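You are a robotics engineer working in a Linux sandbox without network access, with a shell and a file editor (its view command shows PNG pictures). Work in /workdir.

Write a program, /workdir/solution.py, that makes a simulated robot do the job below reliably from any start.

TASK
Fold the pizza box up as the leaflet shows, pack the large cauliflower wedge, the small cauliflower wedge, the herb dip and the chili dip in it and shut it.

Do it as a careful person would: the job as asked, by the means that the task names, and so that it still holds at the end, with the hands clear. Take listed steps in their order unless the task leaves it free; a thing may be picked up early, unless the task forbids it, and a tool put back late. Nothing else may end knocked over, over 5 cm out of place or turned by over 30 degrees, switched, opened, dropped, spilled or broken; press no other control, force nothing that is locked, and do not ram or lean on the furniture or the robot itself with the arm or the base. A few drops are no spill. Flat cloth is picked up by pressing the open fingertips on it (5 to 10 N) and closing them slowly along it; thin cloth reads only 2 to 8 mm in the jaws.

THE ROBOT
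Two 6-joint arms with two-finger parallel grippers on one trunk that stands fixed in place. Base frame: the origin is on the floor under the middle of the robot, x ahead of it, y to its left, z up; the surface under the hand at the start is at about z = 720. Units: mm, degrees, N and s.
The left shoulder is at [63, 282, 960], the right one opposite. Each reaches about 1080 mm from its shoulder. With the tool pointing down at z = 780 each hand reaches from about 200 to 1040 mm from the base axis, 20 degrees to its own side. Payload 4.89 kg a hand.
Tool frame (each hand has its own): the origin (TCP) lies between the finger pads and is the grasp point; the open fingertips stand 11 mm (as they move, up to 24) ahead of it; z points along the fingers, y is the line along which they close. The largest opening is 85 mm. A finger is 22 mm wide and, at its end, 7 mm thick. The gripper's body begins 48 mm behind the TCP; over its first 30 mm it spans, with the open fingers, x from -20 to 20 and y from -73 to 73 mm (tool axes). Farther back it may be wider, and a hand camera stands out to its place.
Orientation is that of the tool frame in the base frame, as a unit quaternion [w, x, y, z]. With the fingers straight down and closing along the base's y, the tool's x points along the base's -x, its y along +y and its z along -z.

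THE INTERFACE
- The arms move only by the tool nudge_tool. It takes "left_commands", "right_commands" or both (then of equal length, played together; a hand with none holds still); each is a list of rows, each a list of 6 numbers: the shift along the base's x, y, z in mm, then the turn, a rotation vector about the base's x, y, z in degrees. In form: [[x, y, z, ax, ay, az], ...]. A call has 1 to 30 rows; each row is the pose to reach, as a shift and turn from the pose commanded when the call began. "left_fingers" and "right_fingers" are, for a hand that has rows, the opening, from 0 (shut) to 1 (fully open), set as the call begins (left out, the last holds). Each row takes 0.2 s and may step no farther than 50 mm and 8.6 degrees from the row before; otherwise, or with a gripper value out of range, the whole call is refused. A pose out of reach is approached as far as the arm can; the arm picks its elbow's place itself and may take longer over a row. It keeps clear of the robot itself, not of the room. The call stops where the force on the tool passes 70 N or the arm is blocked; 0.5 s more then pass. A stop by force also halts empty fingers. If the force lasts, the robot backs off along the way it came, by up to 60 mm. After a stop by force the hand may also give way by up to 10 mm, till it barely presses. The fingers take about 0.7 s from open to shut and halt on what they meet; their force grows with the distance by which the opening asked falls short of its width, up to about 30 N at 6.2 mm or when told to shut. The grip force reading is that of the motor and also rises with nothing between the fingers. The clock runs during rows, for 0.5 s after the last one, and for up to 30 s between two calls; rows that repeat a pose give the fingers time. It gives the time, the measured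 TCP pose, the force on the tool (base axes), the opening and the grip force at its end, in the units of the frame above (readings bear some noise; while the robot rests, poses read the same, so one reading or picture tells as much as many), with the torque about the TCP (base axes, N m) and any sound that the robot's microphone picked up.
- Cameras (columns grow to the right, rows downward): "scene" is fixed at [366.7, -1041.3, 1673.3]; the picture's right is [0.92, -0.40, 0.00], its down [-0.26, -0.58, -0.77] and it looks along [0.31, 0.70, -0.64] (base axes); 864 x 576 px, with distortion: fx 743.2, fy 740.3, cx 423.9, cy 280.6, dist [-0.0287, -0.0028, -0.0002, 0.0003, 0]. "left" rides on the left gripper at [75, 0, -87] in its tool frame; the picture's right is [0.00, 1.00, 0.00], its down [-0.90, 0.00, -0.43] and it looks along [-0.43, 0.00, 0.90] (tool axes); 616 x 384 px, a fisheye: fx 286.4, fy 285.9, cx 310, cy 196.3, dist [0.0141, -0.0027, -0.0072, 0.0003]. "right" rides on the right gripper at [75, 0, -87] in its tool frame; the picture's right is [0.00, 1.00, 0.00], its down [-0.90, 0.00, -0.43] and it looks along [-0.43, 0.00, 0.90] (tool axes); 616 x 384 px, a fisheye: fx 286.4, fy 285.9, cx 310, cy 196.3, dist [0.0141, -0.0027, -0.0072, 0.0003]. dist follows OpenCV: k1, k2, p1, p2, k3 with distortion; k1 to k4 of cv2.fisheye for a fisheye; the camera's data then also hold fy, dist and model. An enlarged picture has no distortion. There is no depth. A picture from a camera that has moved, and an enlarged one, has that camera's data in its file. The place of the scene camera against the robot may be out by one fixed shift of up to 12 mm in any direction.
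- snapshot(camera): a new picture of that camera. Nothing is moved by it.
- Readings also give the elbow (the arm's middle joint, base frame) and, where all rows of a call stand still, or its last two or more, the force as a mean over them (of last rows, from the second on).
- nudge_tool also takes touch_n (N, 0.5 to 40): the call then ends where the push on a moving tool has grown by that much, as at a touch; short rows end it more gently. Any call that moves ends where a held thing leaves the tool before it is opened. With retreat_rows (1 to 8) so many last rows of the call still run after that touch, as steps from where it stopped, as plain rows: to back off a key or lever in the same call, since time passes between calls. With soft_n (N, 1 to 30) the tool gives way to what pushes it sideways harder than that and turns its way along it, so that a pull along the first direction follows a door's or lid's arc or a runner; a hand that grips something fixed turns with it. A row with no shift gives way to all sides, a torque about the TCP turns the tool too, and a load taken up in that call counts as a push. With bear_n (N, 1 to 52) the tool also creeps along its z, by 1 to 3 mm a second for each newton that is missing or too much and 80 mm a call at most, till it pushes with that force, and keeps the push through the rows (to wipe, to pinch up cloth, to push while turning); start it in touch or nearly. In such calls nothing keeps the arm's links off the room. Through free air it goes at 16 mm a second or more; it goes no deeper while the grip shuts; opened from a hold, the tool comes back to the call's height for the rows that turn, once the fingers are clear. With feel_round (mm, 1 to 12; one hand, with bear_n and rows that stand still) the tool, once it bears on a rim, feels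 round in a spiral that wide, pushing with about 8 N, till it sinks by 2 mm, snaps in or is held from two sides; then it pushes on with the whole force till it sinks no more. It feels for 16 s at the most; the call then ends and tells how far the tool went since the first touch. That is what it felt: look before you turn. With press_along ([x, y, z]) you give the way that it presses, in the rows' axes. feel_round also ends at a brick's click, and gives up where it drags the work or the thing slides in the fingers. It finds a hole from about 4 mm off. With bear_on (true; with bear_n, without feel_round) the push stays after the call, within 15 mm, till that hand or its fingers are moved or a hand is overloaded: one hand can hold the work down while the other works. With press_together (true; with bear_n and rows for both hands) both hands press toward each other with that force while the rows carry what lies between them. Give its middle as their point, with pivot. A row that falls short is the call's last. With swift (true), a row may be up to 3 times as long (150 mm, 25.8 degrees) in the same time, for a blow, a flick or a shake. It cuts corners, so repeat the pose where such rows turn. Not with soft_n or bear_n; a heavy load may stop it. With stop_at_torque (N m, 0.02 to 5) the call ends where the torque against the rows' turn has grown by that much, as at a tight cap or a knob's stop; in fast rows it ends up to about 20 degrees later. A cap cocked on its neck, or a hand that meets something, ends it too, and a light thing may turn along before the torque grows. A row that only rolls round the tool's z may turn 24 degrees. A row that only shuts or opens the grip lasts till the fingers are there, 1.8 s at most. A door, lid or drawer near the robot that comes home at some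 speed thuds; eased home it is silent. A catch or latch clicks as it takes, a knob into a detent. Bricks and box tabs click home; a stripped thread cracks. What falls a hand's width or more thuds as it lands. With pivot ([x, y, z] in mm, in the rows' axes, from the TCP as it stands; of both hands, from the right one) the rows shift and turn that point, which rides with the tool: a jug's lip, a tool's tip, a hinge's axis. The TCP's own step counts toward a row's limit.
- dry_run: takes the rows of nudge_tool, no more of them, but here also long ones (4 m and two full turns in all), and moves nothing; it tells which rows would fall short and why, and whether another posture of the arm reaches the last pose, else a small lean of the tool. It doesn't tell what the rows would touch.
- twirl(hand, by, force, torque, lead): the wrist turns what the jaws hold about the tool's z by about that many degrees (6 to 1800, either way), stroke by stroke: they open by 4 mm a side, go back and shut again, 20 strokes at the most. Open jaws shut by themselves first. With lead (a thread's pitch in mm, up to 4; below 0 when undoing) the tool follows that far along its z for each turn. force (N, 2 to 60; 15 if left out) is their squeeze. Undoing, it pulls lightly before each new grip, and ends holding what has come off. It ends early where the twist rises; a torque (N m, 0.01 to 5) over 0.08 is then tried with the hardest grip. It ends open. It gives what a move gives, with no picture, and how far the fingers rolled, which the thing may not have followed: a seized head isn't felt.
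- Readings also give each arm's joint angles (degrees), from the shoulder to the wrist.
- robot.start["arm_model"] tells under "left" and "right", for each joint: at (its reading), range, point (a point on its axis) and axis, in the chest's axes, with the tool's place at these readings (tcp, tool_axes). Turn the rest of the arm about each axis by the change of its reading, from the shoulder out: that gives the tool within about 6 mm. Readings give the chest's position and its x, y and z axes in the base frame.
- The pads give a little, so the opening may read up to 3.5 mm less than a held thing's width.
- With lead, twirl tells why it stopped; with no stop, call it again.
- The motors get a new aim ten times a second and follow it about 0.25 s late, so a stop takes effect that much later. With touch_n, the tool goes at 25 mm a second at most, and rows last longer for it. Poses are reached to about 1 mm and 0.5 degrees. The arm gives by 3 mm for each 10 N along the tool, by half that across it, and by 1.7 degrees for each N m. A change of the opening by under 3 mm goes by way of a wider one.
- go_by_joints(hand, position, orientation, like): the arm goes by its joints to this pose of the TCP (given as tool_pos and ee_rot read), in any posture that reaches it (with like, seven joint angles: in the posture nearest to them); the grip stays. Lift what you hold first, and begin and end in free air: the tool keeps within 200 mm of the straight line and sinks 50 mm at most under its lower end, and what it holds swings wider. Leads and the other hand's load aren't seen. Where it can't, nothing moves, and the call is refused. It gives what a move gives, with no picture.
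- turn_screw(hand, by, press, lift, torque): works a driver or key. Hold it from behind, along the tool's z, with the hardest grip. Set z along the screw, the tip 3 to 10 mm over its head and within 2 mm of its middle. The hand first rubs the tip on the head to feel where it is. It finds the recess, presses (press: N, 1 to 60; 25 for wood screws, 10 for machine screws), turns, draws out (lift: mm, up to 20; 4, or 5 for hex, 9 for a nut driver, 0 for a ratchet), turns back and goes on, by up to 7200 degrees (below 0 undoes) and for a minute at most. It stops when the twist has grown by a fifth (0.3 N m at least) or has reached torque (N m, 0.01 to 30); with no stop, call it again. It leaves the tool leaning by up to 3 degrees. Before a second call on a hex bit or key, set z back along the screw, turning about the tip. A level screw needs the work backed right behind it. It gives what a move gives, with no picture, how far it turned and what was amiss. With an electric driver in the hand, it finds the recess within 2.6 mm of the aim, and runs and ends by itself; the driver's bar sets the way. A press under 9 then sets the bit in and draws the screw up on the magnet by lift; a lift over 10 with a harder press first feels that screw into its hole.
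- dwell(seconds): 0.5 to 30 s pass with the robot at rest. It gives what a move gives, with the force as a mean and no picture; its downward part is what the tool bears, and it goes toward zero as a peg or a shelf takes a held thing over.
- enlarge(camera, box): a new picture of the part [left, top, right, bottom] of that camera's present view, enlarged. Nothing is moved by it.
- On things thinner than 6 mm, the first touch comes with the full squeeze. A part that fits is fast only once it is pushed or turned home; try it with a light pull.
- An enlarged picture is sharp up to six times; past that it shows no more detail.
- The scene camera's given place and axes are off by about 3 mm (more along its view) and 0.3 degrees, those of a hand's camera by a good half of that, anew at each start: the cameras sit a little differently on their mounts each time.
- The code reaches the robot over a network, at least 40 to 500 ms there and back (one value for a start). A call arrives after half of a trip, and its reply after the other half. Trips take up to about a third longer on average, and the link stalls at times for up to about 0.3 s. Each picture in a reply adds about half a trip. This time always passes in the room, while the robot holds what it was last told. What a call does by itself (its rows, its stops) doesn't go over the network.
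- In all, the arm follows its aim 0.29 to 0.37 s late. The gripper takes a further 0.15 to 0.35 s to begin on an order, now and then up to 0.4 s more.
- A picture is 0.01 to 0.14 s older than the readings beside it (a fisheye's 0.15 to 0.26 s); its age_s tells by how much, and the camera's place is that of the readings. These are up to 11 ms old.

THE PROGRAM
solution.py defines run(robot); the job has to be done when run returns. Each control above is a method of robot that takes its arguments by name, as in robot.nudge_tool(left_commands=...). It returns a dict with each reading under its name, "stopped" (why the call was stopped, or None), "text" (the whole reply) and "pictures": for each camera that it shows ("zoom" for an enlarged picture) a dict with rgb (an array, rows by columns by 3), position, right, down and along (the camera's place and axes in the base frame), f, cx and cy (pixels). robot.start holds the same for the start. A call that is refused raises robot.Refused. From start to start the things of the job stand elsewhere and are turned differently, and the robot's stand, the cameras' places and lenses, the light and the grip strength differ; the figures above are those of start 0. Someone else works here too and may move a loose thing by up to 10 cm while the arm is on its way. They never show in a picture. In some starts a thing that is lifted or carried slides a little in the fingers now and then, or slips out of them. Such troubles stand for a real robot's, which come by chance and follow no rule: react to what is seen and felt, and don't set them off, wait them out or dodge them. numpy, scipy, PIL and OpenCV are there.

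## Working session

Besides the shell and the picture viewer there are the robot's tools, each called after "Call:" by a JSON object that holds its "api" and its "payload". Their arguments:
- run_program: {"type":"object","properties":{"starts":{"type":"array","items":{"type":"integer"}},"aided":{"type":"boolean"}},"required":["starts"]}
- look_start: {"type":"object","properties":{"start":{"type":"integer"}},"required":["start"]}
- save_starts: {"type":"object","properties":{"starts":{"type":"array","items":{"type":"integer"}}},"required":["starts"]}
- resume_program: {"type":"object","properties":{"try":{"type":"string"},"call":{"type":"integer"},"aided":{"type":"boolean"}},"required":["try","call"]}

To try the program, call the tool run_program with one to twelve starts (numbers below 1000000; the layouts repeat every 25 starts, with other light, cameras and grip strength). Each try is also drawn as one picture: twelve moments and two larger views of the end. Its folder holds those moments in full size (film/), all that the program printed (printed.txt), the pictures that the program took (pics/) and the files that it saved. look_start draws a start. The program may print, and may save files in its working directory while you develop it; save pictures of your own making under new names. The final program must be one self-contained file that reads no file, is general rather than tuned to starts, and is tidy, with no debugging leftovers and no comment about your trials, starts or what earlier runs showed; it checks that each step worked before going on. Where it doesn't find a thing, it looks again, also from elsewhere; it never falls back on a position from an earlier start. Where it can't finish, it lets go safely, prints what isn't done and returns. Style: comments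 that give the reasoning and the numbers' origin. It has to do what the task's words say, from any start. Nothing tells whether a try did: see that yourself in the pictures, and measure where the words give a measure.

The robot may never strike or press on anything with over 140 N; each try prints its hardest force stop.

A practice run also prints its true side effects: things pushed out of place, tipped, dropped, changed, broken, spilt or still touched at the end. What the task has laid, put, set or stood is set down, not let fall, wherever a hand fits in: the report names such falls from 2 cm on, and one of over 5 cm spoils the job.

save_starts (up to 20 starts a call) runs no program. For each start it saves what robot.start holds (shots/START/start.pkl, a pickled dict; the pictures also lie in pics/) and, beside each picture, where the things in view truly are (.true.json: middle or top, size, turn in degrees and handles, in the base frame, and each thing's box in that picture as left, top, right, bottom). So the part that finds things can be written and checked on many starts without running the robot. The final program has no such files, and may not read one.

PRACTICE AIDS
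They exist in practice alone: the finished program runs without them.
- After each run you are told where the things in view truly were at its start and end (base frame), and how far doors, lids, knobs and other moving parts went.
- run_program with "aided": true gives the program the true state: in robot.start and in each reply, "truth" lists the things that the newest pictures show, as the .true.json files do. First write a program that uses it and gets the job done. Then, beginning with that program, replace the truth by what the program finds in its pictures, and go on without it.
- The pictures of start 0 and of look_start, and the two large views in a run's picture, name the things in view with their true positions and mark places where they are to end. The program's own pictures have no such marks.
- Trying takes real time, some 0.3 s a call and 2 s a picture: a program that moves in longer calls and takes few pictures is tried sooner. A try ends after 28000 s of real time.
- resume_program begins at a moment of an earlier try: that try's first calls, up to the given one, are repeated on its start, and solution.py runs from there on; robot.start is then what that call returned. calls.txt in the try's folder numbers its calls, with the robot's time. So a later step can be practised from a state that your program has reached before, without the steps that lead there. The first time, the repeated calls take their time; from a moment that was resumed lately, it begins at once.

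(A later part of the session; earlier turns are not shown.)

```bash
cd /workdir; cat src/20_vision.py
```

```text
# ------------------------------------------------------------------------- the blank's shape

def mirrored(half):
    return half + [(-u, v) for u, v in half[::-1]]


# name: (parent, a point of the crease, direction from the crease into the panel, outline), all
# on the flat blank.  The sizes were measured on enlarged hand-camera pictures of it.
PANELS = {
    'base': (None, (0, 0), (1, 0), mirrored([(101.5, -106.5), (101.5, 106.5)])),
    'front': ('base', (0, 106.5), (0, 1), mirrored([(103, 106.5), (103, 161.5)])),
    'top': ('front', (0, 161.5), (0, 1), mirrored([(99.3, 161.5), (99.3, 168)])),
    'inner': ('top', (0, 168), (0, 1), mirrored(
        [(99, 168), (96.4, 221.5), (74, 221.5), (72, 224.5), (41, 224.5), (39, 221.5)])),
    'back': ('base', (0, -106.5), (0, -1), mirrored([(102, -106.5), (102, -161.5)])),
    'lid': ('back', (0, -161.5), (0, -1), mirrored([(98.3, -161.5), (98.3, -364.5)])),
    'flap': ('lid', (0, -364.5), (0, -1), mirrored([(92.5, -364.5), (81.3, -410)])),
}
for s in (-1, 1):
    PANELS['side', s] = ('base', (s * 101.5, 0), (s, 0), [(s * u, v) for u, v in (
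        (101.5, -104.3), (156.3, -104.3), (156.3, 104.3), (101.5, 104.3))])
    PANELS['wing', s] = ('lid', (s * 97.5, 0), (s, 0), [(s * u, v) for u, v in (
        (97.5, -167), (106.5, -168.6), (115, -174), (126, -185.6), (135, -200), (144.2, -219),
        (144.2, -338.3), (97.5, -357))])
    for e in (-1, 1):
        PANELS['ear', s, e] = (('side', s), (0, e * 103.3), (0, e), [(s * u, e * v) for u, v in (
            (104.5, 103.3), (154.4, 103.3), (154.4, 143.5), (144.2, 163), (104.5, 163))])


def rim(outline, spacing=6.0):
    """Points all round an outline, with the direction of the edge at each."""
    corners = np.array(outline, float)
    points, ways = [], []
    for a, b in zip(corners, np.roll(corners, -1, 0)):
        n = int(np.ceil(norm(b - a) / spacing))
        points += [a + (b - a) * k / n for k in range(n)]
        ways += [(b - a) / norm(b - a)] * n
    return np.c_[points, np.zeros(len(points))], np.c_[ways, np.zeros(len(ways))]


RIMS = {name: rim(panel[3]) for name, panel in PANELS.items()}


def placed(place, folds):
    """Each panel's turn and shift from the flat blank to the base frame.

    place is the box's (x, y, yaw); folds gives the angle of each crease that is not flat."""
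    frames = {}
    for name, (parent, crease, (du, dv), _) in PANELS.items():
        if parent is None:
            frames[name] = rot(0, 0, place[2]), vec(place[0], place[1], TABLE + CARD / 2)
            continue
        turn, shift = frames[parent]
        if folds.get(name):
            own, at = rot(dv * folds[name], -du * folds[name], 0), vec(*crease, 0)
            turn, shift = turn @ own, shift + turn @ (at - own @ at)
        frames[name] = turn, shift
    return frames


# ------------------------------------------------------------------------- the things to pack

class Item:
    """A thing to pack.  Its place is (x, y, heading): its middle, and where its head points.

    colour maps log(red / green) and log(green / blue) to 0..1; slot is its (u, v) in the box.
    The fingers take it `waist` ahead of its middle, with their tips `tips` above its bottom.  A
    match counts from the score `least` on, which is about half of what a clear view gives."""

    def __init__(self, name, length, width, colour, slot):
        self.name, self.width, self.colour, self.slot = name, width, colour, vec(*slot)
        self.round = length == width
        if self.round:
            self.shape = np.array([polar(width / 2, a) for a in range(0, 360, 15)])
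            # The pads take a dip by its lid, with their tips above the pan's 6 mm rim.
            self.waist, self.tips, self.least = 0.0, 9.0, 0.25
        else:
            # A thin stem widens to the head; the pads take it where it is widest.
            half = [(-0.5, 0.15), (0.13, 0.49), (0.4, 0.41), (0.5, 0.08)]
            self.shape = np.array(half + [(a, -b) for a, b in half[::-1]]) * (length, width)
            self.waist, self.tips, self.least = 0.15 * length, 4.0, 0.4

    def outline(self, place):
        return self.shape @ rot(0, 0, place[2])[:2, :2].T + place[:2]


# The colour limits lie between the ratios that pictures show on the things and on the card.

def roasted(red, yellow):
    """Cauliflower is yellower than card of the same redness; the lids are far off in redness."""
    return np.clip((yellow - 1.3 * red - 0.03) / 0.045, 0, 1) * (red > -0.05) * (red < 0.45)


# Glare washes a dip's lid out to a fifth of its colour, so these two go by its hue.

def green(red, yellow):
    return np.clip((np.minimum(-red, yellow) - 0.02) / 0.08, 0, 1)


def chili(red, yellow):
    return np.clip((red - 2 * abs(yellow) - 0.03) / 0.1, 0, 1)


# The sizes were measured like the blank's.  The slots leave 10 mm or more to the walls, where the
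# lid's wings and flap come down, and room for the fingers and the knuckles beside each thing.
ITEMS = [Item('large cauliflower wedge', 107, 54, roasted, (-35, 27)),
         Item('small cauliflower wedge', 84, 42, roasted, (38, 27)),
         Item('herb dip', 52, 52, green, (-36, -59)),
         Item('chili dip', 52, 52, chili, (36, -55))]


# ------------------------------------------------------------------------- pictures

class View:
    """One picture with its camera's data."""

    def __init__(self, name, picture):
        self.name, self.data = name, picture
        self.axes = np.array([picture['right'], picture['down'], picture['along']], float)
        self.position = np.array(picture['position'], float)
        self.rgb = cv2.GaussianBlur(np.asarray(picture['rgb'], np.float32), (0, 0), 0.7)
        # The ratio of red to blue tells brown card from the grey table in light and in shadow,
        # and a colour cast only adds a constant to its logarithm.  The 8 calms dark pixels.
        self.logs = np.log(self.rgb + 8)
        self.warmth = np.ascontiguousarray(self.logs[..., 0] - self.logs[..., 2])
        # The black fingers and the corners outside the lens's circle tell nothing.
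        bright = self.rgb.max(-1)
        self.lit = (bright > 0.3 * np.percentile(bright, 65)).astype(np.float32)

    def project(self, points, fix):
        """Pixels of points in the base frame.  fix: the camera's shift and turn on its mount."""
        q = ((points - self.position) @ self.axes.T - fix[:3]) @ rot(*fix[3:])
        x, y, z = np.moveaxis(q, -1, 0)
        k = self.data.get('dist')
        if self.data.get('model') == 'fisheye':
            r = np.hypot(x, y) + 1e-9
            t = np.minimum(np.arctan2(r, z), 1.4)   # farther out the polynomial folds back
            scale = t * np.polyval([k[3], k[2], k[1], k[0], 1], t * t) / r
        else:
            scale = 1 / np.maximum(z, 1)
            if k is not None:
                scale = scale * (1 + k[0] * np.minimum((x * x + y * y) * scale ** 2, 2))
        f = self.data['f']
        return np.stack([self.data['cx'] + f * x * scale,
                         self.data['cy'] + self.data.get('fy', f) * y * scale], -1)


def sample(image, pixels):
    """An image's values at a 2-D array of pixels; 0 outside it."""
    p = pixels.astype(np.float32)
    return cv2.remap(image, p[..., 0], p[..., 1], cv2.INTER_LINEAR)


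def grid(low, high, cell, z):
    """Points of a level grid; rows run along x and columns along y."""
    x, y = np.meshgrid(np.arange(low[0], high[0], cell), np.arange(low[1], high[1], cell),
                       indexing='ij')
    return np.stack([x, y, np.full(x.shape, z)], -1)


# How many pixels from the model's outline an edge is sought, in the rounds of a fit.
COARSE, FINE = (14, 9, 5, 3), (6, 4, 3)


class Eyes:
    """Finds the box by laying the outline of its model on the edges in the pictures."""

    STEP = 0.12    # least fall in warmth across the card's edge; card is 0.35 to 0.6 warmer

    def __init__(self):
        self.fix = {hand: np.zeros(6) for hand in (LEFT, RIGHT)}

    def project(self, view, points):
        return view.project(points, self.fix[view.name])

    def silhouette(self, view, frames):
        mask = np.zeros(view.warmth.shape, np.uint8)
        for name, (turn, shift) in frames.items():
            pixels = self.project(view, RIMS[name][0] @ turn.T + shift)
            cv2.fillPoly(mask, [np.round(pixels * 16).astype(np.int32)], 1, shift=4)
        return mask.astype(np.float32)

    def outline(self, view, frames):
        """Per panel, its rim points that lie on the silhouette: points, pixels, ways out."""
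        mask, found = self.silhouette(view, frames), {}
        for name, (turn, shift) in frames.items():
            way = RIMS[name][1]
            flat = RIMS[name][0] + way
            points = flat @ turn.T + shift
            pixels = self.project(view, points)
            along = self.project(view, points + way @ turn.T) - pixels
            out = along[:, ::-1] * (1, -1) / (norm(along, axis=1)[:, None] + 1e-9)
            cover = sample(mask, pixels[:, None] + out[:, None] * vec(-6, -3, 3, 6)[:, None])
            lean = cover @ vec(1, 1, -1, -1)
            out *= np.sign(lean)[:, None]
            # Of the card's two faces, the one that shows farther out makes the silhouette.
            face = np.sign(((self.project(view, points + turn[:, 2]) - pixels) * out).sum(1))
            flat[:, 2] = face * CARD / 2
            keep = abs(lean) > 1.9
            if keep.any():
                found[name] = flat[keep], self.project(view, flat[keep] @ turn.T + shift), out[keep]
        return found

    def edges(self, view, pixels, out, reach):
        """How far out, within reach, the card's edge lies from each pixel; whether an edge is
        there; whether the spot is in plain view at all."""
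        t = np.arange(-reach - 1.5, reach + 1.6, 0.5)
        line = pixels[:, None] + out[:, None] * t[:, None]
        warm, lit = sample(view.warmth, line), sample(view.lit, line) > 0.5
        fall = (warm[:, :-6] - warm[:, 6:]) * lit[:, :-6] * lit[:, 6:]
        t = t[3:-3]
        # Of two clear edges the nearer one wins; the steepest part of its fall places it finely.
        best = np.argmax(np.minimum(fall, 0.3 + 0.1 * fall) * (1 - 0.3 * (t / reach) ** 2), 1)
        steep = np.maximum(warm[:, 2:-4] - warm[:, 4:-2], 0) ** 2 * (abs(t - t[best, None]) <= 2)
        offset = steep @ t / (steep.sum(1) + 1e-9)
        middle = len(t) // 2
        return offset, fall.max(1) > self.STEP, lit[:, middle] & lit[:, middle + 6]

    def fit(self, views, place, folds, free=(), cameras=(), reaches=COARSE):
        """Refine the box's place, the angles of the free creases and the named cameras' mounts.

        Returns the place, the folds and how many outline points are (on an edge, in view)."""
        def unpack(x):
            for i, name in enumerate(cameras):
                self.fix[name] = x[3 + len(free) + 6 * i:][:6].copy()
            return placed(x[:3], {**folds, **dict(zip(free, x[3:]))})

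        def misses(x):
            frames = unpack(x)
            rows = [(x - start) / spread]
            for view, flats, targets, outs in matches:
                points = np.vstack([p @ frames[n][0].T + frames[n][1] for n, p in flats])
                rows.append(((self.project(view, points) - targets) * outs).sum(1))
            return np.concatenate(rows)

        start = np.r_[place, [folds[n] for n in free], np.zeros(6 * len(cameras))]
        # The mounts are off by about 2 mm and 0.2 degrees (robot's description).  Neighbouring
        # edge points share their errors, so these count about three times as much as one point.
        spread = np.r_[[300] * 3, [10] * len(free), ([0.7] * 3 + [0.07] * 3) * len(cameras)]
        x = start.copy()
        for reach in reaches:
            frames, matches, tally = unpack(x), [], np.zeros(2, int)
            for view in views:
                flats, targets, outs = [], [], []
                for name, (flat, pixels, out) in self.outline(view, frames).items():
                    offset, edge, plain = self.edges(view, pixels, out, reach)
                    tally += (edge & plain & (abs(offset) < 2)).sum(), plain.sum()
                    flats.append((name, flat[edge]))
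                    targets.append((pixels + out * offset[:, None])[edge])
                    outs.append(out[edge])
                if flats:
                    matches.append((view, flats, np.vstack(targets), np.vstack(outs)))

            def loss(z, n=len(x), soft=(reach / 4) ** 2):
                """Cauchy loss on the edges, against false ones; plain squares on the priors."""
                rho = np.array([soft * np.log1p(z / soft), 1 / (1 + z / soft), 0 * z])
                rho[:2, :n] = z[:n], np.ones(n)
                return rho

            x = least_squares(misses, x, loss=loss, max_nfev=12, xtol=1e-5).x
        unpack(x)
        return x[:3], {**folds, **dict(zip(free, x[3:]))}, tally

    def search(self, views, folds, near):
        """The box's rough place anywhere on the table, by sliding its shape over the warmth."""
        cell, low = 5.0, vec(100, -1100)
        ground = grid(low, (1500, 900), cell, TABLE + CARD)
        total, count = np.zeros(ground.shape[:2], np.float32), 0.01
        for view in views:
            pixels = self.project(view, ground)
            warm, lit = sample(view.warmth, pixels), sample(view.lit, pixels) > 0.5
            total += np.clip(warm - np.percentile(warm[lit], 25), 0, 0.4) * lit
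            count = count + lit
        warmth, eye, best = (total / count).astype(np.float32), views[0].position, (0, near)
        for yaw in range(-48, 49, 3):
            shape = np.zeros((140, 200), np.uint8)
            for name, (turn, shift) in placed((*near[:2], yaw), folds).items():
                p = RIMS[name][0] @ turn.T + shift - eye
                p = eye + p * (TABLE + CARD - eye[2]) / p[:, 2:]
                corners = (p[:, 1::-1] - near[1::-1]) / cell + (100, 70)
                cv2.fillPoly(shape, [np.round(corners).astype(np.int32)], 1)
            ring = cv2.dilate(shape, np.ones((11, 11), np.uint8)) - shape
            pattern = (shape / shape.sum() - ring / ring.sum()).astype(np.float32)
            _, score, _, at = cv2.minMaxLoc(cv2.matchTemplate(warmth, pattern, cv2.TM_CCORR))
            if score > best[0]:
                best = score, vec(*(low + cell * vec(at[1] + 70, at[0] + 100)), yaw)
        return best[1]

    def angle(self, views, place, folds, name, angles):
        """Which of these angles of one crease makes the outline lie best on the edges."""
        def score(a):
            frames, points = placed(place, {**folds, name: a}), 0
            for view in views:
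                for _, pixels, out in self.outline(view, frames).values():
                    offset, edge, plain = self.edges(view, pixels, out, 3)
                    points += np.where(edge, np.exp(-(offset / 2.5) ** 2), -0.5)[plain].sum()
            return points

        return max(angles, key=score)

    def spot(self, view, item, low, high, z, others=()):
        """Where the item lies between two corners of a level plane: (x, y, heading) and how well
        it matches there, or None and 0.  others: outlines of known things, which are left out."""
        cell = max(1.0, norm(high - low) / 400)
        half = int(68 / cell)   # half the longest thing and the 9 mm band round it, and a little
        pixels = self.project(view, grid(low, high, cell, z))
        # Most of a picture is grey table, so its median serves as the white balance.
        seen = view.logs[view.lit > 0]
        logs = sample(view.logs, pixels) - np.median(seen - seen[:, 1:2], 0) - np.median(seen[:, 1])
        colour = item.colour(logs[..., 0] - logs[..., 1], logs[..., 1] - logs[..., 2])
        # Card in deep shadow turns yellow too, so what is half as bright as the table is left out.
        colour = (colour * np.clip((logs.max(-1) + 0.7) / 0.3, 0, 1)).astype(np.float32)
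        for outline in others:
            cv2.fillPoly(colour, [np.round((outline - low)[:, ::-1] / cell).astype(np.int32)], 0)
        colour = np.pad(colour, half)

        def match(a):
            """Much colour within the outline and little in a band round it make a good score."""
            shape = np.zeros((2 * half + 1,) * 2, np.uint8)
            corners = item.outline((0, 0, a))[:, ::-1] / cell + half
            cv2.fillPoly(shape, [np.round(corners * 16).astype(np.int32)], 1, shift=4)
            ring = (cv2.distanceTransform(1 - shape, cv2.DIST_L2, 3) < 9 / cell) - 1.0 * shape
            pattern = (shape / shape.sum() - ring / ring.sum()).astype(np.float32)
            _, score, _, at = cv2.minMaxLoc(cv2.matchTemplate(colour, pattern, cv2.TM_CCORR))
            return score, at[::-1], a

        score, at, a = max(map(match, [0] if item.round else range(0, 360, 10)))
        if not item.round:
            score, at, a = max(map(match, np.arange(a - 6, a + 7, 1.5)))
        return (vec(*(low + cell * vec(*at)), a), score) if score > item.least else (None, 0)
```

```bash
cd /workdir; cat src/50_pack.py
```

```text
class Job(Folder):
    """Packing and shutting."""

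    FLOOR = 4     # height of the pan's floor; the box's is 1 mm lower
    PASS = 80     # lift that takes a thing over a wall, with 25 mm to spare for a drooping stem
    ZONE = (-88, -90), (88, 86)   # the part of the base that the wings and the flap leave free

    def __init__(self, robot):
        super().__init__(robot)
        self.found = {}     # item: its place in the base frame, as last seen
        self.packed = {}    # item: its place in the box frame
        self.taken = None   # the item in the left hand and the pose at which it was picked up
        self.vacant = None  # (x, y) on the pan from which the first item was taken

    # ---- finding the things

    def in_box(self, place):
        return vec(*self.to_box(vec(*place[:2], TABLE))[:2], place[2] - self.place[2])

    def in_base(self, place):
        return vec(*self.to_base((*place[:2], 0))[:2], place[2] + self.place[2])

    def outlines(self, but):
        """Base-frame outlines of all things whose place is known, but one."""
        places = {**self.found, **{item: self.in_base(p) for item, p in self.packed.items()}}
        return [item.outline(place) for item, place in places.items() if item is not but]

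    def spot(self, view, item, middle, reach):
        low = np.maximum(middle[:2] - reach, (self.edge - 30, -np.inf))
        # What shows is a dip's lid, and a wedge's whole body.
        z = TABLE + self.FLOOR + (18 if item.round else 11)
        return self.eyes.spot(view, item, low, middle[:2] + reach, z, self.outlines(item))

    def identify(self, view, items, middle):
        """Match the items in turn, each away from those before it: their places and total score."""
        self.found, total = {}, 0
        for item in items:
            place, score = self.spot(view, item, middle, vec(320, 240))
            if place is not None:
                self.found[item], total = place, total + score
        return self.found, total

    def survey(self, item):
        """Look for the things still to pack: to the left of the box, in it, and round about."""
        wanted = [other for other in ITEMS if other not in self.packed]
        alike = [other for other in wanted if other.colour is item.colour]
        best = {}
        self.rise((LEFT,))
        for u, v, yaw in ((130, 410, -90), (0, 20, -90), (180, 480, -90), (40, 270, -90),
                          (120, 400, 0), (150, 150, 0)):
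            self.go(LEFT, self.at((u, v, 250), yaw), gap=OPEN, rest=2, slack=150)
            view = self.arms.picture(LEFT)
            # One wedge can pass for the other, so both must be seen, and either gets first choice.
            found, _ = max((self.identify(view, wanted[::order], self.to_base((u, v, 0)))
                            for order in (1, -1)[:len(alike)]), key=lambda match: match[1])
            if item in found and len(found) > len(best):
                best = found
            if all(other in best for other in alike):
                break
        self.found = best
        if item not in best:
            raise Trouble('it is nowhere to be seen')

    def recheck(self, item, slack):
        """See from where the hand stands that the item is still at its place, and refine that."""
        self.arms.wait(0.5)   # the picture is up to 0.26 s older than the hand's pose
        place, _ = self.spot(self.arms.picture(LEFT), item, self.found[item], 90)
        if place is None or norm(place[:2] - self.found[item][:2]) > slack:
            raise Trouble('it has been moved')
        self.found[item] = place
        return place

    # ---- picking and putting

    @staticmethod
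    def fingers(waist, yaw, gap, thick, wide):
        """Level outline points of both fingers, `thick` behind their pads, for a grasp."""
        points = [(a * wide / 2, b * (gap / 2 + thick)) for a in (-1, 0, 1) for b in (-1, 1)]
        return waist + np.array(points) @ rot(0, 0, yaw)[:2, :2].T

    def grasp(self, item, place):
        """The best way to take the item: its cost, yaw, point and lean, in the box frame."""
        u, v, head = self.in_box(place)
        waist = vec(u, v) + polar(item.waist, head)
        lean = self.leaning_in(waist)
        others = [np.float32([self.to_box(vec(*point, TABLE))[:2] for point in outline])
                  for outline in self.outlines(item)]
        ways = []
        for yaw in range(-135, 45, 15) if item.round else [(head + 135) % 180 - 135]:
            room = min([-cv2.pointPolygonTest(o, tuple(map(float, p)), True) for o in others
                        for p in self.fingers(waist, yaw, item.width + 14, 5, 22)] + [8])
            # At the height of the walls' tops the knuckles stand 31 mm out behind the pads.
            knuckles = np.abs(self.fingers(waist, yaw, item.width + 14, 31, 40)).max(1)
            inside = max(abs(u), abs(v)) < 104
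            walls = max(0, knuckles.max() - 100 if inside else 110 - knuckles.min())
            # Room for the fingers counts most; next come level fingertips and a short turn.
            askew = abs(lean @ polar(1, yaw + 90))
            cost = 5 * (8 - room) + 3 * walls + 2 * askew + abs(yaw + 90) / 45
            ways.append((cost, yaw, waist, lean))
        return min(ways, key=lambda way: way[0])

    def slot(self, item, head):
        """The free place nearest to the item's own slot: (u, v, the hand's yaw).  head is the
        item's heading against the hand's yaw."""
        taken = np.ones((400, 400), np.uint8)
        for other, place in self.packed.items():
            cv2.fillPoly(taken, [np.round(other.outline(place)[:, ::-1] + 200).astype(np.int32)], 0)
        room = cv2.distanceTransform(taken, cv2.DIST_L2, 5)
        middles = grid((-66, -66), (67, 67), 2, 0)[..., :2].reshape(-1, 1, 2)
        best = np.inf, None
        # The knuckles must pass between the walls, whose inner faces are 100 mm from the middle.
        for yaw, extra in ((-90, 0), (0, 25)):
            waist = polar(item.waist, yaw + head)
            body = middles + rim(item.outline(vec(0, 0, yaw + head)))[0][:, :2]
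            hand = middles + self.fingers(waist, yaw, item.width + 7, 9, 22)
            knuckles = middles + self.fingers(waist, yaw, item.width + 7, 31, 40)
            cells = np.round(np.hstack([middles, body, hand]) + 200).astype(int)
            clear = room[cells[..., 0], cells[..., 1]].min(1)
            fits = ((clear > 1.5) & (abs(knuckles) < 98.5).all((1, 2))
                    & ((body > self.ZONE[0]) & (body < self.ZONE[1])).all((1, 2)))
            cost = norm(middles[:, 0] - item.slot, axis=1) + 3 * np.maximum(0, 6 - clear) + extra
            cost[~fits] = np.inf
            if cost.min() < best[0]:
                best = cost.min(), (*middles[cost.argmin(), 0], yaw)
        if best[1] is None:
            raise Trouble('there is no room for it in the box')
        return best[1]

    def has(self, item):
        """Whether the left hand's fingers, told to close 12 mm further, stand at the item's width.
        The pads give by about 2 mm."""
        return abs(self.arms.gap(LEFT) - item.width + 2) < 7

    def draw_in(self, item):
        """Slide the item from the pan's far end to the place that the first one has left free.

        Under 4 N, many times its weight, it follows the fingertip, and the pan still stays."""
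        # The leaning fingers touch with their near edge, 7 mm short of their middle.
        point = self.grasp(item, self.found[item])[2] + (7, 0)
        lean = self.leaning_in(point)
        self.over(LEFT, self.at((*point, 70), ACROSS[LEFT], lean, tip(0)), OPEN)
        point = self.grasp(item, self.recheck(item, 20))[2] + (7, 0)
        self.go(LEFT, self.at((*point, 45), ACROSS[LEFT], lean, tip(0)), gap=0, rest=4)
        # The things are 20 mm high; a fingertip that sinks lower has missed.
        if not self.feel(LEFT, (0, 0, -28), 2):
            raise Trouble('it is not under the fingertip')
        position, axes = self.arms.aim[LEFT]
        way = vec(*self.vacant - self.found[item][:2], 0)
        self.go(LEFT, self.arms.aim[LEFT], rest=5, bear_n=4, press_along=[0, 0, -1])
        self.go(LEFT, (position + way, axes), step=6, rest=1, bear_n=4, press_along=[0, 0, -1])
        self.arms.unload(LEFT)

    def pick(self, item):
        """Take the item after a last look from close above.  Returns its place in the box and the
        hand's pose for setting it down there."""
        def pose():
            # Leaning along its closing line, the hand has one fingertip lower than the other.
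            # That one's outer corner lies 14 mm out: 7 of room and 7 of thickness.
            low = (item.width / 2 + 14) * sin(abs(lean @ polar(1, yaw + 90)))
            z = self.FLOOR + max(item.tips, low + 1)
            return self.at((*waist, z), yaw, lean, tip(item.width))

        _, yaw, waist, lean = self.grasp(item, self.found[item])
        self.over(LEFT, raised(pose(), 90), OPEN)
        place = self.recheck(item, 20)
        _, yaw, waist, lean = self.grasp(item, place)
        head = self.in_box(place)[2] - yaw
        u, v, end_yaw = self.slot(item, head)
        self.go(LEFT, *[raised(pose(), height) for height in (90, 90, 55, 36, 26)],
                gap=item.width + 14, rest=2)
        self.recheck(item, 10)
        if self.go(LEFT, pose(), step=5, touch_n=4):
            if self.arms.pose(LEFT)[0][2] > pose()[0][2] + 7:
                raise Trouble('a finger came down on something')
            self.go(LEFT, self.shifted(LEFT, 0, 0, 4))
        self.arms.grip(LEFT, item.width - 12)
        if not self.has(item):
            raise Trouble('it is not in the fingers')
        self.taken, self.arms.carrying = (item, self.arms.aim[LEFT]), True
        target = vec(u, v, end_yaw + head)
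        end = target[:2] + polar(item.waist, target[2])
        # The pads square the thing to themselves, so only the lean across them is kept.
        end_lean = self.leaning_in(end, polar(lean @ polar(1, yaw), end_yaw))
        tips = self.where(LEFT, tip(item.width))[2] - 1
        return target, self.at((*end, tips), end_yaw, end_lean, tip(item.width))

    def set_down(self, pose, highest):
        """Lower what the left hand holds till it stands, then open a little and rise."""
        self.go(LEFT, raised(pose, 45), raised(pose, 30), raised(pose, 23), step=25)
        stands = self.go(LEFT, raised(pose, -10), step=4, touch_n=3)
        if not stands or self.arms.pose(LEFT)[0][2] > pose[0][2] + highest:
            raise Trouble('it did not come to stand on the base')
        self.arms.carrying, self.taken = False, None
        self.arms.grip(LEFT, self.arms.gap(LEFT) + 8)
        self.go(LEFT, self.shifted(LEFT, 0, 0, 12), self.shifted(LEFT, 0, 0, 80), step=25)

    def is_inside(self, item, place):
        """Whether it lies clear of the lid's wings and flap, which need 6 mm at the walls."""
        outline = item.outline(place)
        return bool(((outline > vec(*self.ZONE[0]) - 5) & (outline < vec(*self.ZONE[1]) + 7)).all())

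    def carry(self, item, target, end):
        """Take the item to its place.  It travels low, so that it would not fall far, and rises
        only to pass the front wall, which is 58 mm high."""
        start = self.arms.aim[LEFT]
        path = [raised(start, 12)]
        if self.in_box(self.found[item])[1] > 200:
            before = end[0] + self.axes() @ vec(0, 185 - target[1], 0), end[1]
            path += [raised(start, 40), raised(before, 42)]
        self.go(LEFT, *path, step=25, turn=6, rest=1)
        place = self.place
        if self.locate([self.arms.picture(RIGHT)]) and norm(self.place - place) > 8:
            raise Trouble('the box has been moved')
        self.place = place
        self.go(LEFT, self.lifted(LEFT, end[0][2] - TABLE + self.PASS), raised(end, self.PASS),
                step=25, turn=6, rest=1)
        if not self.has(item):
            raise Trouble('it slipped out of the fingers')

    def look_in(self):
        """Find the box from straight above, where the left camera sees all of its base."""
        return self.look(LEFT, v={LEFT: 20}, yaws=ACROSS)[0]

    def pack(self, item):
        """Find the item, put it in the box and see that it lies there."""
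        if self.holding or self.where(RIGHT, tip(0))[1] > -300:
            self.rise((LEFT, RIGHT))
            self.go(RIGHT, self.viewpoint(RIGHT, -380))
        self.look_in()
        self.survey(item)
        place = self.in_box(self.found[item])
        # A thing that has slipped into the box is put right if the fingers can get round it.
        if self.is_inside(item, place) and (norm(place[:2] - item.slot) < 12
                                            or self.grasp(item, self.found[item])[0] > 30):
            self.packed[item] = place
            return
        # Far out the hand must lean, and from about 10 degrees on its upper fingertip barely
        # reaches below the thing's top.
        if self.vacant is not None and norm(self.leaning_in(place[:2])) > 10:
            self.draw_in(item)
            self.survey(item)
        target, end = self.pick(item)
        self.carry(item, target, end)
        # It may have slid down in the fingers by up to 14 mm; another thing's top is 20 mm up.
        self.set_down(end, 15)
        source = self.found.pop(item)[:2]
        self.vacant = source if self.vacant is None else self.vacant
        place, _ = self.spot(self.look_in(), item, self.in_base(target), 80)
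        if place is None or not self.is_inside(item, self.in_box(place)):
            raise Trouble('it does not lie where it was put')
        self.packed[item] = self.in_box(place)

    # ---- step 9

    def raise_lid(self):
        """Set the back wall's crease again, so that the lid stays off the table by itself."""
        self.pinch_flap()
        # The shares of the bend differ from those in back_up, now that the flap is creased.
        self.carry_lid((3, 6, 56), (10, 11, 52), (20, 12, 50), (35, 12, 48), (50, 12, 47),
                       (65, 12, 46), (77, 12, 46), (88, 14, 44), rest=3)
        self.arms.wait(5)
        self.carry_lid((65, 12, 46), (45, 4, 55), (26, 0, 59), rest=2)
        self.drop_flap(26, 0, 59)
        # Its own weight takes the lid a little lower.
        self.folds.update(back=21, lid=6)
        self.loose |= {'back', 'lid'}

    def astride(self, lean, lower=(-108.5, 45)):
        """The open right hand round the box's back corner: the lower fingertip backs the wall, and
        the upper one brings the lid down as the hand rights itself (55 degrees open at a lean of
        60, 17 at 25, shut at 9)."""
        return self.at((0, *vec(*lower) + polar(OPEN / 2, lean)), 0, (0, -lean), tip(OPEN))

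    def behind(self, v, z, lean=63):
        return self.at((0, v, z), 0, (0, -lean), tip(0) + (0, 7, 0))

    def swing_lid(self):
        """Get the shut fingers under the lid's end, push it upright and open them round the
        corner.  The finger must lie low, or the lid slides off it."""
        self.go(RIGHT, self.behind(-400, max(190, self.top() + 40), 15), self.behind(-420, 120, 45),
                self.behind(-395, 70), self.behind(*lid_point(10, 0, 178, 1.5)), gap=0, rest=1)
        self.folds.update(back=60, lid=30)
        self.go(RIGHT, *[self.behind(*lid_point(*p, 1.5)) for p in (
            (20, 0, 178), (32, 2, 180), (45, 6, 180), (58, 12, 175), (70, 18, 150), (78, 22, 110))],
            step=22)
        lower = lid_point(78, 24, 105, 4) - polar(OPEN, 62)
        self.go(RIGHT, self.astride(62, lower), gap=OPEN, step=12)
        self.go(RIGHT, self.astride(62, (-118, 48)), self.astride(60), step=15)
        self.go(RIGHT, self.astride(45), turn=4, rest=2)
        # The creases alone push back with 2 to 3 N; much more is a wing on top of a side wall.
        if norm(self.force(RIGHT)) > 12:
            raise Trouble('a wing does not go in')

    def tuck(self, depth):
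        """Bend the flap in to v = depth, behind the front wall's inner face at 97, lower the lid
        and press it home.  Tells whether it went home."""
        def pose(v, z):
            return self.at((0, v, z), -90, (0, 10), tip(55) - (11, 0, 0))

        if self.holding:
            self.arms.unload(LEFT)
            self.holding = None
        self.go(LEFT, self.shifted(LEFT, 0, 30, 0), pose(140, 66), gap=55, step=20)
        self.go(RIGHT, self.astride(25), turn=4, rest=2)
        self.go(LEFT, pose(depth, 65), step=8, rest=2)
        self.go(RIGHT, self.astride(14), turn=2, rest=2)
        self.go(LEFT, pose(125, 68), step=10)
        self.over(LEFT, self.at((0, 75, 100), -90, (0, 10), tip(55)), 55, height=135)
        # A flap that is inside lets the lid down to the walls' height without force.
        self.go(LEFT, self.shifted(LEFT, 0, 0, -41.5), step=5, touch_n=12)
        return self.where(LEFT, tip(55))[2] < 62

    def shut(self):
        """Step 9.  The box counts as shut if it is seen so with both hands off it."""
        def lid():
            return self.folds.get('back', 0), self.folds.get('lid', 0)

        if 'lid' in self.loose:
            # Let go before it was shut, the lid may have come to rest anywhere.
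            self.look(LEFT, RIGHT, measure={'back': range(0, 91, 6), 'lid': range(0, 91, 6)})
        # A lid that leans over the box already leaves no room for a hand on the front wall.
        if sum(lid()) < 120:
            # The packed box is shut where it lies: its base has no room for a sliding finger.
            self.hold(LEFT, 103, z=58.5, force=22, slack=np.inf)
        for _ in range(3):
            # The finger needs 65 mm under the lid's end.
            if lid_point(*lid(), 203)[1] > 65:
                break
            self.raise_lid()
            self.look(RIGHT, measure={'back': range(0, 51, 5)})
        else:
            raise Trouble('the lid falls back on the table')
        self.swing_lid()
        for depth in (93, 89, 85):
            if self.tuck(depth):
                break
            self.go(LEFT, self.shifted(LEFT, 0, 0, 50), self.shifted(LEFT, 0, 60, 50), step=15)
        else:
            raise Trouble('the flap does not go in')
        self.arms.wait(6)
        self.go(RIGHT, self.shifted(RIGHT, 0, -10, 40), step=10)
        self.go(LEFT, self.shifted(LEFT, 0, 0, 40), step=10)
        self.folds.update(back=89, lid=91, flap=88)
        self.loose.clear()
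        self.rise((LEFT, RIGHT))
        self.arms.wait(3)
        self.look(LEFT, RIGHT, measure={'lid': (91, 84, 77, 70, 55, 40)})
        if self.folds['lid'] < 88:
            self.loose |= {'back', 'lid'}
            raise Trouble('the lid springs open')

    # ---- all of it

    def let_go(self):
        """Put back what is carried, open the hands and take them clear."""
        if self.taken:
            (item, start), self.taken, self.arms.carrying = self.taken, None, False
            self.arms.wait(1)
            if self.has(item):
                self.go(LEFT, self.lifted(LEFT, start[0][2] - TABLE + self.PASS),
                        raised(start, self.PASS), step=25)
                self.set_down(start, 25)
        for hand in (LEFT, RIGHT):
            position, axes = self.arms.aim[hand]
            depth = TABLE + self.top() + 50 - position[2]
            if depth > 0 and not (self.holding and self.holding[0] == hand):
                self.arms.grip(hand, min(OPEN, self.arms.gap(hand) + 12))
                # A leaning hand may have card above it, so it backs out along its fingers.
                back = min(170, -depth / axes[2, 2]) * axes[:, 2]
                self.go(hand, (position - back, axes), step=20, slack=150)
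        self.part()

    def steps(self):
        """What is to be done, in the task's order: (name, action, number of tries)."""
        return [('lay the blank out', self.set_out, 3),
                ('fold the sides up', self.sides, 3),
                ('fold the ears in', self.ears, 3),
                ('fold and lock the front wall', self.front, 3),
                ('raise the back wall', self.back_up, 4),
                ("fold the lid's wings and flap", self.lid_parts, 3),
                *[(f'pack the {item.name}', partial(self.pack, item), 6) for item in ITEMS],
                ('shut the box', self.shut, 3)]

    def attempt(self, name, action, tries):
        """Try a step till it works.  Each step starts by looking, so it can simply be redone."""
        for _ in range(tries):
            try:
                action()
                return True
            except Trouble as trouble:
                print(f'Could not {name}: {trouble}.')
            try:
                self.let_go()
            except Trouble as trouble:
                print(f'Letting go: {trouble}.')
        return False


def run(robot):
    job = Job(robot)
    steps = job.steps()
    for done, step in enumerate(steps):
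        if not job.attempt(*step):
            print('Not done: ' + '; '.join(name for name, _, _ in steps[done:]) + '.')
            return
    print('The box is folded, packed and shut.')
```

```bash
cd /workdir; cat src/10_base.py; cat src/30_arms.py; sed -n 1,260p src/40_job.py
```

```text
"""Fold a pizza box from its flat blank, pack two wedges and two dips in it and shut it.

The hand cameras find the box by the outline of a jointed model of the blank, and the things by
colour and shape.  One hand presses the box down while the other folds it in the leaflet's order.

The box frame, in which the folds are planned, lies on the table under the middle of the base
panel: u runs across the blank, away from the robot, v along it toward the front wall (the robot's
left) and z up.  Lengths are in mm, angles in degrees, forces in N.
"""
from functools import partial

import cv2
import numpy as np
from scipy.optimize import least_squares
from scipy.spatial.transform import Rotation

TABLE = 720.0   # height of the table top, from the robot's description
CARD = 3.0      # thickness of the card; its creases turn about its middle
LEFT, RIGHT = 'left', 'right'


class Trouble(Exception):
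    """A step did not work, and trying it again did not help."""


def vec(*x):
    return np.array(x, float)


def sin(a):
    return np.sin(np.radians(a))


def cos(a):
    return np.cos(np.radians(a))


def polar(r, a):
    return r * vec(cos(a), sin(a))


def heading(d):
    return float(np.degrees(np.arctan2(d[1], d[0])))


def rot(x, y, z):
    """Rotation matrix of a rotation vector in degrees."""
    return Rotation.from_rotvec(np.radians([x, y, z])).as_matrix()


def turn_between(a, b):
    """Rotation vector, in degrees, that takes orientation a to b."""
    return np.degrees(Rotation.from_matrix(b @ a.T).as_rotvec())


norm = np.linalg.norm


# ------------------------------------------------------------------------- the arms

DOWN = np.diag([-1.0, 1.0, -1.0])   # tool axes with the fingers down, closing along y
OPEN = 85.0
GIVE = 0.52   # mm by which a pressing hand's aim lies below it, per newton, as measured
# Turned so, a hand closes along u and its camera stands out away from the other hand.
ACROSS = {LEFT: -90, RIGHT: 90}


def tip(gap):
    """The point between the fingertips, in tool axes.  The fingers swing on 57 mm links, so their
    tips stand from 11 mm (open) to 24 mm (shut) ahead of the TCP, as the description says."""
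    return vec(0, 0, 23.9 - 57 * (1 - np.sqrt(1 - (gap / 114 - 0.113) ** 2)))


def pad(yaw, gap, toward, out=0.0):
    """The tip of the finger that lies toward a level direction, on its pad or `out` behind it."""
    side = np.sign((rot(0, 0, yaw) @ DOWN)[:2, 1] @ toward)
    return tip(gap) + vec(0, side * (gap / 2 + out), 0)


def raised(pose, height):
    return pose[0] + (0, 0, height), pose[1]


def between(a, b, share):
    return a[0] + share * (b[0] - a[0]), rot(*share * turn_between(a[1], b[1])) @ a[1]


def apart(a, b):
    """Distance of two poses; a degree counts as 3 mm."""
    return norm(a[0] - b[0]) + 3 * norm(turn_between(a[1], b[1]))


def nearest(path, pose):
    """The pose on a path that lies nearest to the given one."""
    def foot(a, b):
        way = b[0] - a[0]
        return between(a, b, np.clip((pose[0] - a[0]) @ way / (way @ way + 1e-9), 0, 1))

    return min(map(foot, path, path[1:]), key=lambda p: apart(p, pose))


class Arms:
    """Moves the hands through poses, each a pair (position, axes) in the base frame."""

    def __init__(self, robot):
        self.robot, self.reading = robot, robot.start
        self.aim = {hand: self.pose(hand) for hand in (LEFT, RIGHT)}
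        self.carrying = False   # whether a thing that leaves the fingers is a loss
        self.jolted = False     # whether a move has been stopped by force
        self.clicks = 0         # clicks heard so far; only the tabs of the front wall make them

    def pose(self, hand):
        w, x, y, z = self.reading[hand + '_ee_rot']
        return vec(*self.reading[hand + '_tool_pos']), Rotation.from_quat([x, y, z, w]).as_matrix()

    def gap(self, hand):
        return self.reading[hand + '_finger_gap']

    def force(self, hand):
        return vec(*self.reading[hand + '_contact_force'])

    def note(self, reading):
        self.reading = reading
        self.clicks += str(reading.get('heard')).count('click')

    def wait(self, seconds):
        self.note(self.robot.dwell(seconds=seconds))

    def picture(self, hand):
        return View(hand, self.robot.snapshot(camera=hand)['pictures'][hand])

    def rows(self, paths, step, turn, rest):
        """Cut the hands' paths into equally many rows of at most step mm and turn degrees."""
        length = max(len(path) for path in paths.values())
        paths = {h: [self.aim[h], *p, *p[-1:] * (length - len(p))] for h, p in paths.items()}
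        rows = {hand: [] for hand in paths}
        for i in range(length):
            legs = {hand: path[i:i + 2] for hand, path in paths.items()}
            n = max(max(norm(b[0] - a[0]) / step, norm(turn_between(a[1], b[1])) / turn)
                    for a, b in legs.values())
            n = max(1, int(np.ceil(n - 1e-6)))
            for hand, (a, b) in legs.items():
                rows[hand] += [between(a, b, k / n) for k in range(1, n + 1)]
        return {hand: r + r[-1:] * rest for hand, r in rows.items()}

    def move(self, paths, gap=None, step=45, turn=8, rest=0, slack=12, **options):
        """Take the hands along their paths, then rest for some rows.  True if a touch ended it.

        gap is the opening in mm.  step and turn stay under a row's limits of 50 mm and 8.6 degrees.
        slack: how far from its path's end a hand may stay that has come to the end of its reach."""
        rows = self.rows(paths, step, turn, rest)
        total, first, restarts = len(next(iter(rows.values()))), 0, 0
        while first < total:
            call, last, before = dict(options), min(first + 30, total), dict(self.aim)
            for hand in rows:
                origin, axes = before[hand]
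                call[hand + '_commands'] = [np.r_[p - origin, turn_between(axes, a)].tolist()
                                            for p, a in rows[hand][first:last]]
                if gap is not None and first == 0:
                    call[hand + '_fingers'] = float(gap / OPEN)
            try:
                self.note(self.robot.nudge_tool(**call))
            except self.robot.Refused as refusal:
                raise Trouble(f'a move was refused ({refusal})')
            stopped = self.reading['stopped']
            for hand in rows:
                # After a stop the robot goes on from where the hand really is.
                self.aim[hand] = self.pose(hand) if stopped else rows[hand][last - 1]
            if not stopped and 'out of reach' in self.reading['text']:
                self.aim.update({hand: self.pose(hand) for hand in rows})
                if any(apart(r[-1], self.aim[hand]) > slack for hand, r in rows.items()):
                    raise Trouble('a pose is out of reach')
                return False
            if not stopped:
                first = last
            elif 'as much as was asked' in stopped:
                # After a touch it goes on from the nearest point of the path.
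                for hand in rows:
                    path = [before[hand], *rows[hand][first:last]]
                    self.aim[hand] = nearest(path, self.pose(hand))
                return True
            elif 'left the tool' in stopped and not self.carrying and restarts < 3:
                # Card that springs off an empty hand counts as a lost thing: go on from there.
                restarts += 1
                first = min(range(first, last),
                            key=lambda i: sum(apart(r[i], self.aim[h]) for h, r in rows.items()))
            else:
                self.aim, self.jolted = {hand: self.pose(hand) for hand in self.aim}, True
                raise Trouble(stopped)
        for hand in rows:
            # The robot takes its rows from its own aim, which stops and presses shift a little.  A
            # free hand shows that aim but for the joints' play of 2 mm, so readings are averaged.
            if norm(self.force(hand)) < 2:
                far = norm(self.pose(hand)[0] - self.aim[hand][0]) > 5
                self.aim[hand] = between(self.aim[hand], self.pose(hand), 1 if far else 0.25)
        return False

    def go(self, hand, *path, **options):
        return self.move({hand: list(path)}, **options)

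    def grip(self, hand, gap, rest=4):
        """Set the opening where the hand stands; the fingers need about a second."""
        self.go(hand, self.aim[hand], gap=gap, rest=rest)
        return self.gap(hand)

    def bear(self, hand, force):
        """Press down with a force that stays on while the other hand works."""
        self.go(hand, self.aim[hand], rest=5, bear_n=force, bear_on=True, press_along=[0, 0, -1])
        self.aim[hand] = self.level(hand, -GIVE * force)

    def level(self, hand, height):
        """The hand's aim, shifted to a height above where the hand really is."""
        return raised(self.aim[hand], self.pose(hand)[0][2] + height - self.aim[hand][0][2])

    def unload(self, hand):
        """Ease a press off, till the fingers are 8 mm above the card."""
        self.go(hand, self.level(hand, 8), step=6, rest=2)


# ------------------------------------------------------------------------- the job

# The last rows of a descent, as heights above its end: at full speed the arm would overshoot.
SLOWING = 36, 20, 9, 3, 0
# A crease keeps this share of the angle at which it was held for some 6 s, so a wall that is to
# stand is first folded to about 150 degrees.
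KEPT = 0.6
FRONT = vec(106.5, CARD / 2)   # (v, z) of the crease at the front wall's foot
# v from which each hand sees its half of the blank; 290 mm apart, the wrists turn freely.
HALF = {LEFT: 130, RIGHT: -160}


def lid_point(back, lid, along, out=0.0):
    """(v, z) of a point `along` the lid from its crease and `out` from its middle plane."""
    crease = vec(106.5, CARD / 2) + polar(55, back)   # the back wall's foot and its height
    return (crease + polar(along, back + lid) + polar(out, back + lid - 90)) * (-1, 1)


class Bench:
    """The box on the table: where it is, how it is folded, and how to see, hold and shift it."""

    def __init__(self, robot):
        self.arms, self.eyes = Arms(robot), Eyes()
        self.go = self.arms.go
        self.place = vec(700, 0, 0)   # until the blank is found, look straight ahead
        self.folds = {}               # angle of each crease, as last seen
        self.loose = set()            # the creases that no other panel keeps at their angle
        self.edge = None              # x of the table's front edge
        self.work = None              # where the box is to lie while it is folded
        self.holding = None           # (hand, v) of the hand that presses the box down

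    # ---- box frame

    def axes(self):
        return rot(0, 0, self.place[2])

    def to_base(self, point):
        return vec(*self.place[:2], TABLE) + self.axes() @ vec(*point)

    def to_box(self, point):
        return (point - vec(*self.place[:2], TABLE)) @ self.axes()

    def at(self, point, yaw, lean=(0, 0), tool=(0, 0, 0)):
        """The pose that has the tool's point `tool` at a point of the box frame, with the hand
        turned by yaw and its body leaning toward (u, v) by those angles."""
        axes = self.axes() @ rot(-lean[1], lean[0], 0) @ rot(0, 0, yaw) @ DOWN
        return self.to_base(point) - axes @ vec(*tool), axes

    def leaning_in(self, point, lean=(0, 0)):
        """The lean, grown toward the left shoulder as far as that hand needs to reach (u, v).

        By arm_model the arm pivots at (60, 420), and its wrist runs 134 mm to the side and up to
        916 mm out, of which 16 are kept in hand.  A degree of lean gains 4.5 mm at first and less
        later on, as the wrist's last link tilts too."""
        away = self.to_base((*point + 4.5 * vec(*lean), 0))[:2] - (60, 420)
        short = np.sqrt(away @ away - 134 ** 2) - 900
        more = np.interp(short, (0, 90, 124, 148), (0, 20, 30, 40))
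        return lean - polar(more, heading(away) - self.place[2])

    def where(self, hand, tool):
        position, axes = self.arms.pose(hand)
        return self.to_box(position + axes @ tool)

    def force(self, hand):
        return self.arms.force(hand) @ self.axes()

    def shifted(self, hand, *by):
        position, axes = self.arms.aim[hand]
        return position + self.axes() @ vec(*by), axes

    # ---- plain moves

    def lifted(self, hand, height):
        return raised(self.arms.aim[hand], max(0, TABLE + height - self.arms.aim[hand][0][2]))

    def over(self, hand, pose, gap, height=110):
        """Up, across above the walls and down."""
        if self.arms.aim[hand][0][2] < TABLE + height - 1:
            self.go(hand, self.lifted(hand, height))
        above = max(0, TABLE + height - pose[0][2])
        self.go(hand, *[raised(pose, h) for h in (above, above, *SLOWING) if h <= above],
                gap=gap, rest=1)

    def feel(self, hand, by, force):
        """Creep along `by` till the hand touches something; tells whether it did."""
        return self.go(hand, self.shifted(hand, *by), step=3, touch_n=force)

    def rise(self, hands):
        """Lift the hands straight up; a pressing hand lets the card go gently first."""
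        if self.holding and self.holding[0] in hands:
            self.arms.unload(self.holding[0])
            self.holding = None
        low = [hand for hand in hands if self.arms.aim[hand][0][2] < TABLE + self.top() + 50]
        if low:
            self.arms.move({hand: [self.lifted(hand, self.top() + 60)] for hand in low})

    def part(self):
        """Lift both hands and draw each back to its own half, out of the other one's way."""
        self.rise((LEFT, RIGHT))
        back = {hand: HALF[hand] - self.where(hand, vec(0, 0, 0))[1] for hand in HALF}
        paths = {hand: [self.shifted(hand, 0, by, 0)] for hand, by in back.items()
                 if by * np.sign(HALF[hand]) > 10}
        if paths:
            self.arms.move(paths, slack=150)

    def top(self):
        """Height of the box's highest point, and at least that of its walls."""
        return max(60, *((RIMS[name][0] @ turn[2]).max() + shift[2] - TABLE
                         for name, (turn, shift) in placed(self.place, self.folds).items()))

    # ---- looking

    def viewpoint(self, hand, v=None, yaw=0, aside=(0, 0, 0)):
        """A pose that has the hand's camera 320 mm over the box's middle line, in easy reach."""
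        if v is None:
            # Each hand keeps to its own half, and 135 mm from the other one.
            v = HALF[hand]
            if hand == RIGHT and self.holding:
                v = min(v, self.holding[1] - 135)
        u = min(55 * cos(yaw), 765 - self.place[0])
        return self.at(vec(u, v, max(235, self.top() + 110)) + aside, yaw)

    def locate(self, views, measure=None):
        """Fit the box to the pictures; measure names creases and the angles each may have."""
        measure, free = measure or {}, [name for name in PANELS if name in self.loose]

        def fit(start):
            place, folds, tally = self.eyes.fit(views, start, self.folds, free)
            if measure:
                for name, angles in measure.items():
                    folds[name] = self.eyes.angle(views, place, folds, name, angles)
                place, folds, tally = self.eyes.fit(views, place, folds, free, reaches=FINE)
            return *tally, place, folds

        # The box may have been moved, so a search of the whole table competes with its last place.
        guesses = self.place, self.eyes.search(views, self.folds, self.place)
        good, seen, place, folds = max(map(fit, guesses), key=lambda result: result[0])
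        # The outline has some 300 points to a picture; the other arm may hide a third of them.
        if good < 80 or good < 0.5 * seen:
            return False
        # A crease that was not looked for may be seen badly from here, so its angle is not kept.
        self.place = place
        self.folds.update({name: folds[name] for name in measure})
        return True

    def look(self, *hands, measure=None, v=None, yaws=None):
        """Find the box with these hands' cameras, from other places too if need be."""
        v, yaws = v or {}, yaws or {}
        self.rise(hands)
        for aside in ((0, 0, 0), (-30, 0, 70), (-110, 0, 110)):
            self.arms.move({h: [self.viewpoint(h, v.get(h), yaws.get(h, 0), aside)] for h in hands},
                           gap=OPEN, rest=2, slack=150)
            views = [self.arms.picture(hand) for hand in hands]
            if self.locate(views, measure):
                return views
        raise Trouble('the box is not to be seen in the shape it should have')

    # ---- shifting and holding

    def find_edge(self):
        """Feel for the table's front edge with a fingertip, 270 mm to the left of the base's
        middle, where the blank has ended.  If the finger meets the top, it starts farther out."""
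        for x in self.place[0] - vec(270, 360):
            pose = vec(x, self.place[1] + 270, TABLE + 15) - DOWN @ tip(0), DOWN
            self.over(LEFT, pose, 0)
            # 8 mm down the finger meets the table top's edge and nothing mounted under it.
            if self.go(LEFT, raised(pose, -23), step=4, touch_n=3):
                continue
            if not self.go(LEFT, (pose[0] + (260, 0, -23), DOWN), step=10, touch_n=3):
                break
            self.edge = self.arms.pose(LEFT)[0][0] + 11   # half the finger's width
            self.go(LEFT, self.shifted(LEFT, -15, 0, 0))
            return
        raise Trouble("the table's edge was not felt")

    def astray(self, slack):
        """Whether the base or the lid is more than slack off its working place in x, or twice
        that in y."""
        off = [self.to_base((0, v, 0))[:2] - self.work[:2] - (0, v) for v in (0, -275)]
        return bool((np.abs(off) > (slack, 2 * slack)).any())

    def slide(self):
        """Drag the box to its working place with one hand on the base and one on the lid."""
        # The fingers are shut: open ones curl and dig in when dragged along their closing line.
        spots = {LEFT: (45, 20), RIGHT: (-250, -10)}
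        poses = {hand: self.at((0, v, 14), ACROSS[hand], (0, lean), tip(0))
                 for hand, (v, lean) in spots.items()}
        self.rise(poses)
        self.arms.move({hand: [raised(pose, height) for height in (80, 80, *SLOWING)]
                        for hand, pose in poses.items()}, gap=0, rest=1)
        for hand in poses:
            if not self.feel(hand, (0, 0, -20), 3):
                raise Trouble('no card under the fingers')
        # 7 mm deeper each hand presses with about 11 N: the pads grip, and the card still glides.
        self.arms.move({hand: [self.shifted(hand, 0, 0, -7)] for hand in poses}, rest=2)
        turn, paths = rot(0, 0, self.work[2] - self.place[2]), {}
        for hand, (position, axes) in self.arms.aim.items():
            way = vec(*self.work[:2], 0) + turn @ (position - (*self.place[:2], 0)) - position
            # The card lags by the arm's give of 4 mm and by about a tenth of the way.
            paths[hand] = [(position + way * (1.08 + 4 / max(4, norm(way))), turn @ axes)]
        self.arms.move(paths, step=12, turn=3, rest=2)
        self.place = self.work.copy()
        self.arms.move({hand: [self.shifted(hand, 0, 0, 20)] for hand in poses}, step=10)

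    def settle(self, slack):
        """Slide the box till it lies right.  On a rough table the fingers slip on it, and then
        12 mm will do, which the near panels' overhang and the arms' reach still allow."""
        for _ in range(6):
            if not self.astray(slack):
                return
            self.slide()
            self.look(LEFT, RIGHT, v={RIGHT: -290}, yaws=ACROSS)
        if self.astray(12):
            raise Trouble('the box does not slide to its working place')

    def hold(self, hand, v, z=CARD, force=40, slack=12):
        """Press the box down on its middle line, leaning away from the other hand.  A box that
        has strayed by more than slack is slid back first.

        40 N give friction enough against the other hand's pushes of up to 14 N."""
        other = RIGHT if hand == LEFT else LEFT
        for _ in range(3):
            if self.holding == (hand, v):
                return
            self.part()
            self.settle(slack)
            aside = min(HALF[RIGHT], v - 135) if other == RIGHT else None
            self.go(other, self.viewpoint(other, aside), gap=OPEN)
            aimed = self.to_base((0, v, z))
            lean = self.leaning_in(vec(0, v), (0, 25)) if hand == LEFT else (0, -25)
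            # From the walls' height down it goes by feel, in case the box has been moved meanwhile.
            self.over(hand, self.at((0, v, 70), ACROSS[hand], lean, tip(55)), 55)
            if self.feel(hand, (0, 0, -80), 3) and abs(self.where(hand, tip(55))[2] - z) < 10:
                self.arms.bear(hand, force)
                self.holding = hand, v
            self.look(other)
            if norm(self.to_base((0, v, z)) - aimed) > 8:
                self.rise((hand,))
        if self.holding != (hand, v):
            raise Trouble('the box could not be held down')


class Folder(Bench):
    """Steps 1 to 8 of the leaflet.  The fingers' paths are arcs round the creases in PANELS."""

    def set_out(self):
        """Lay the blank square, with its near side and wing out over the table's edge, where a
        finger gets under them, and with its far side in reach."""
        start = self.arms.robot.start['pictures']
        if self.work is not None or not self.locate([View(h, start[h]) for h in (RIGHT, LEFT)]):
            self.look(LEFT, RIGHT)
        if self.work is None:
            self.find_edge()
            # At x = 700 both hands reach the far ears; from 80 to 110 mm behind the edge the base
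            # lies firm and the wing overhangs by 35 mm or more.  In y the blank backs off from
            # the pan, so that a finger fits before the inner wall.
            self.work = vec(np.clip(700, self.edge + 80, self.edge + 110),
                            np.clip(self.place[1] - 30, -135, -75), 0)
            self.look(RIGHT)
```

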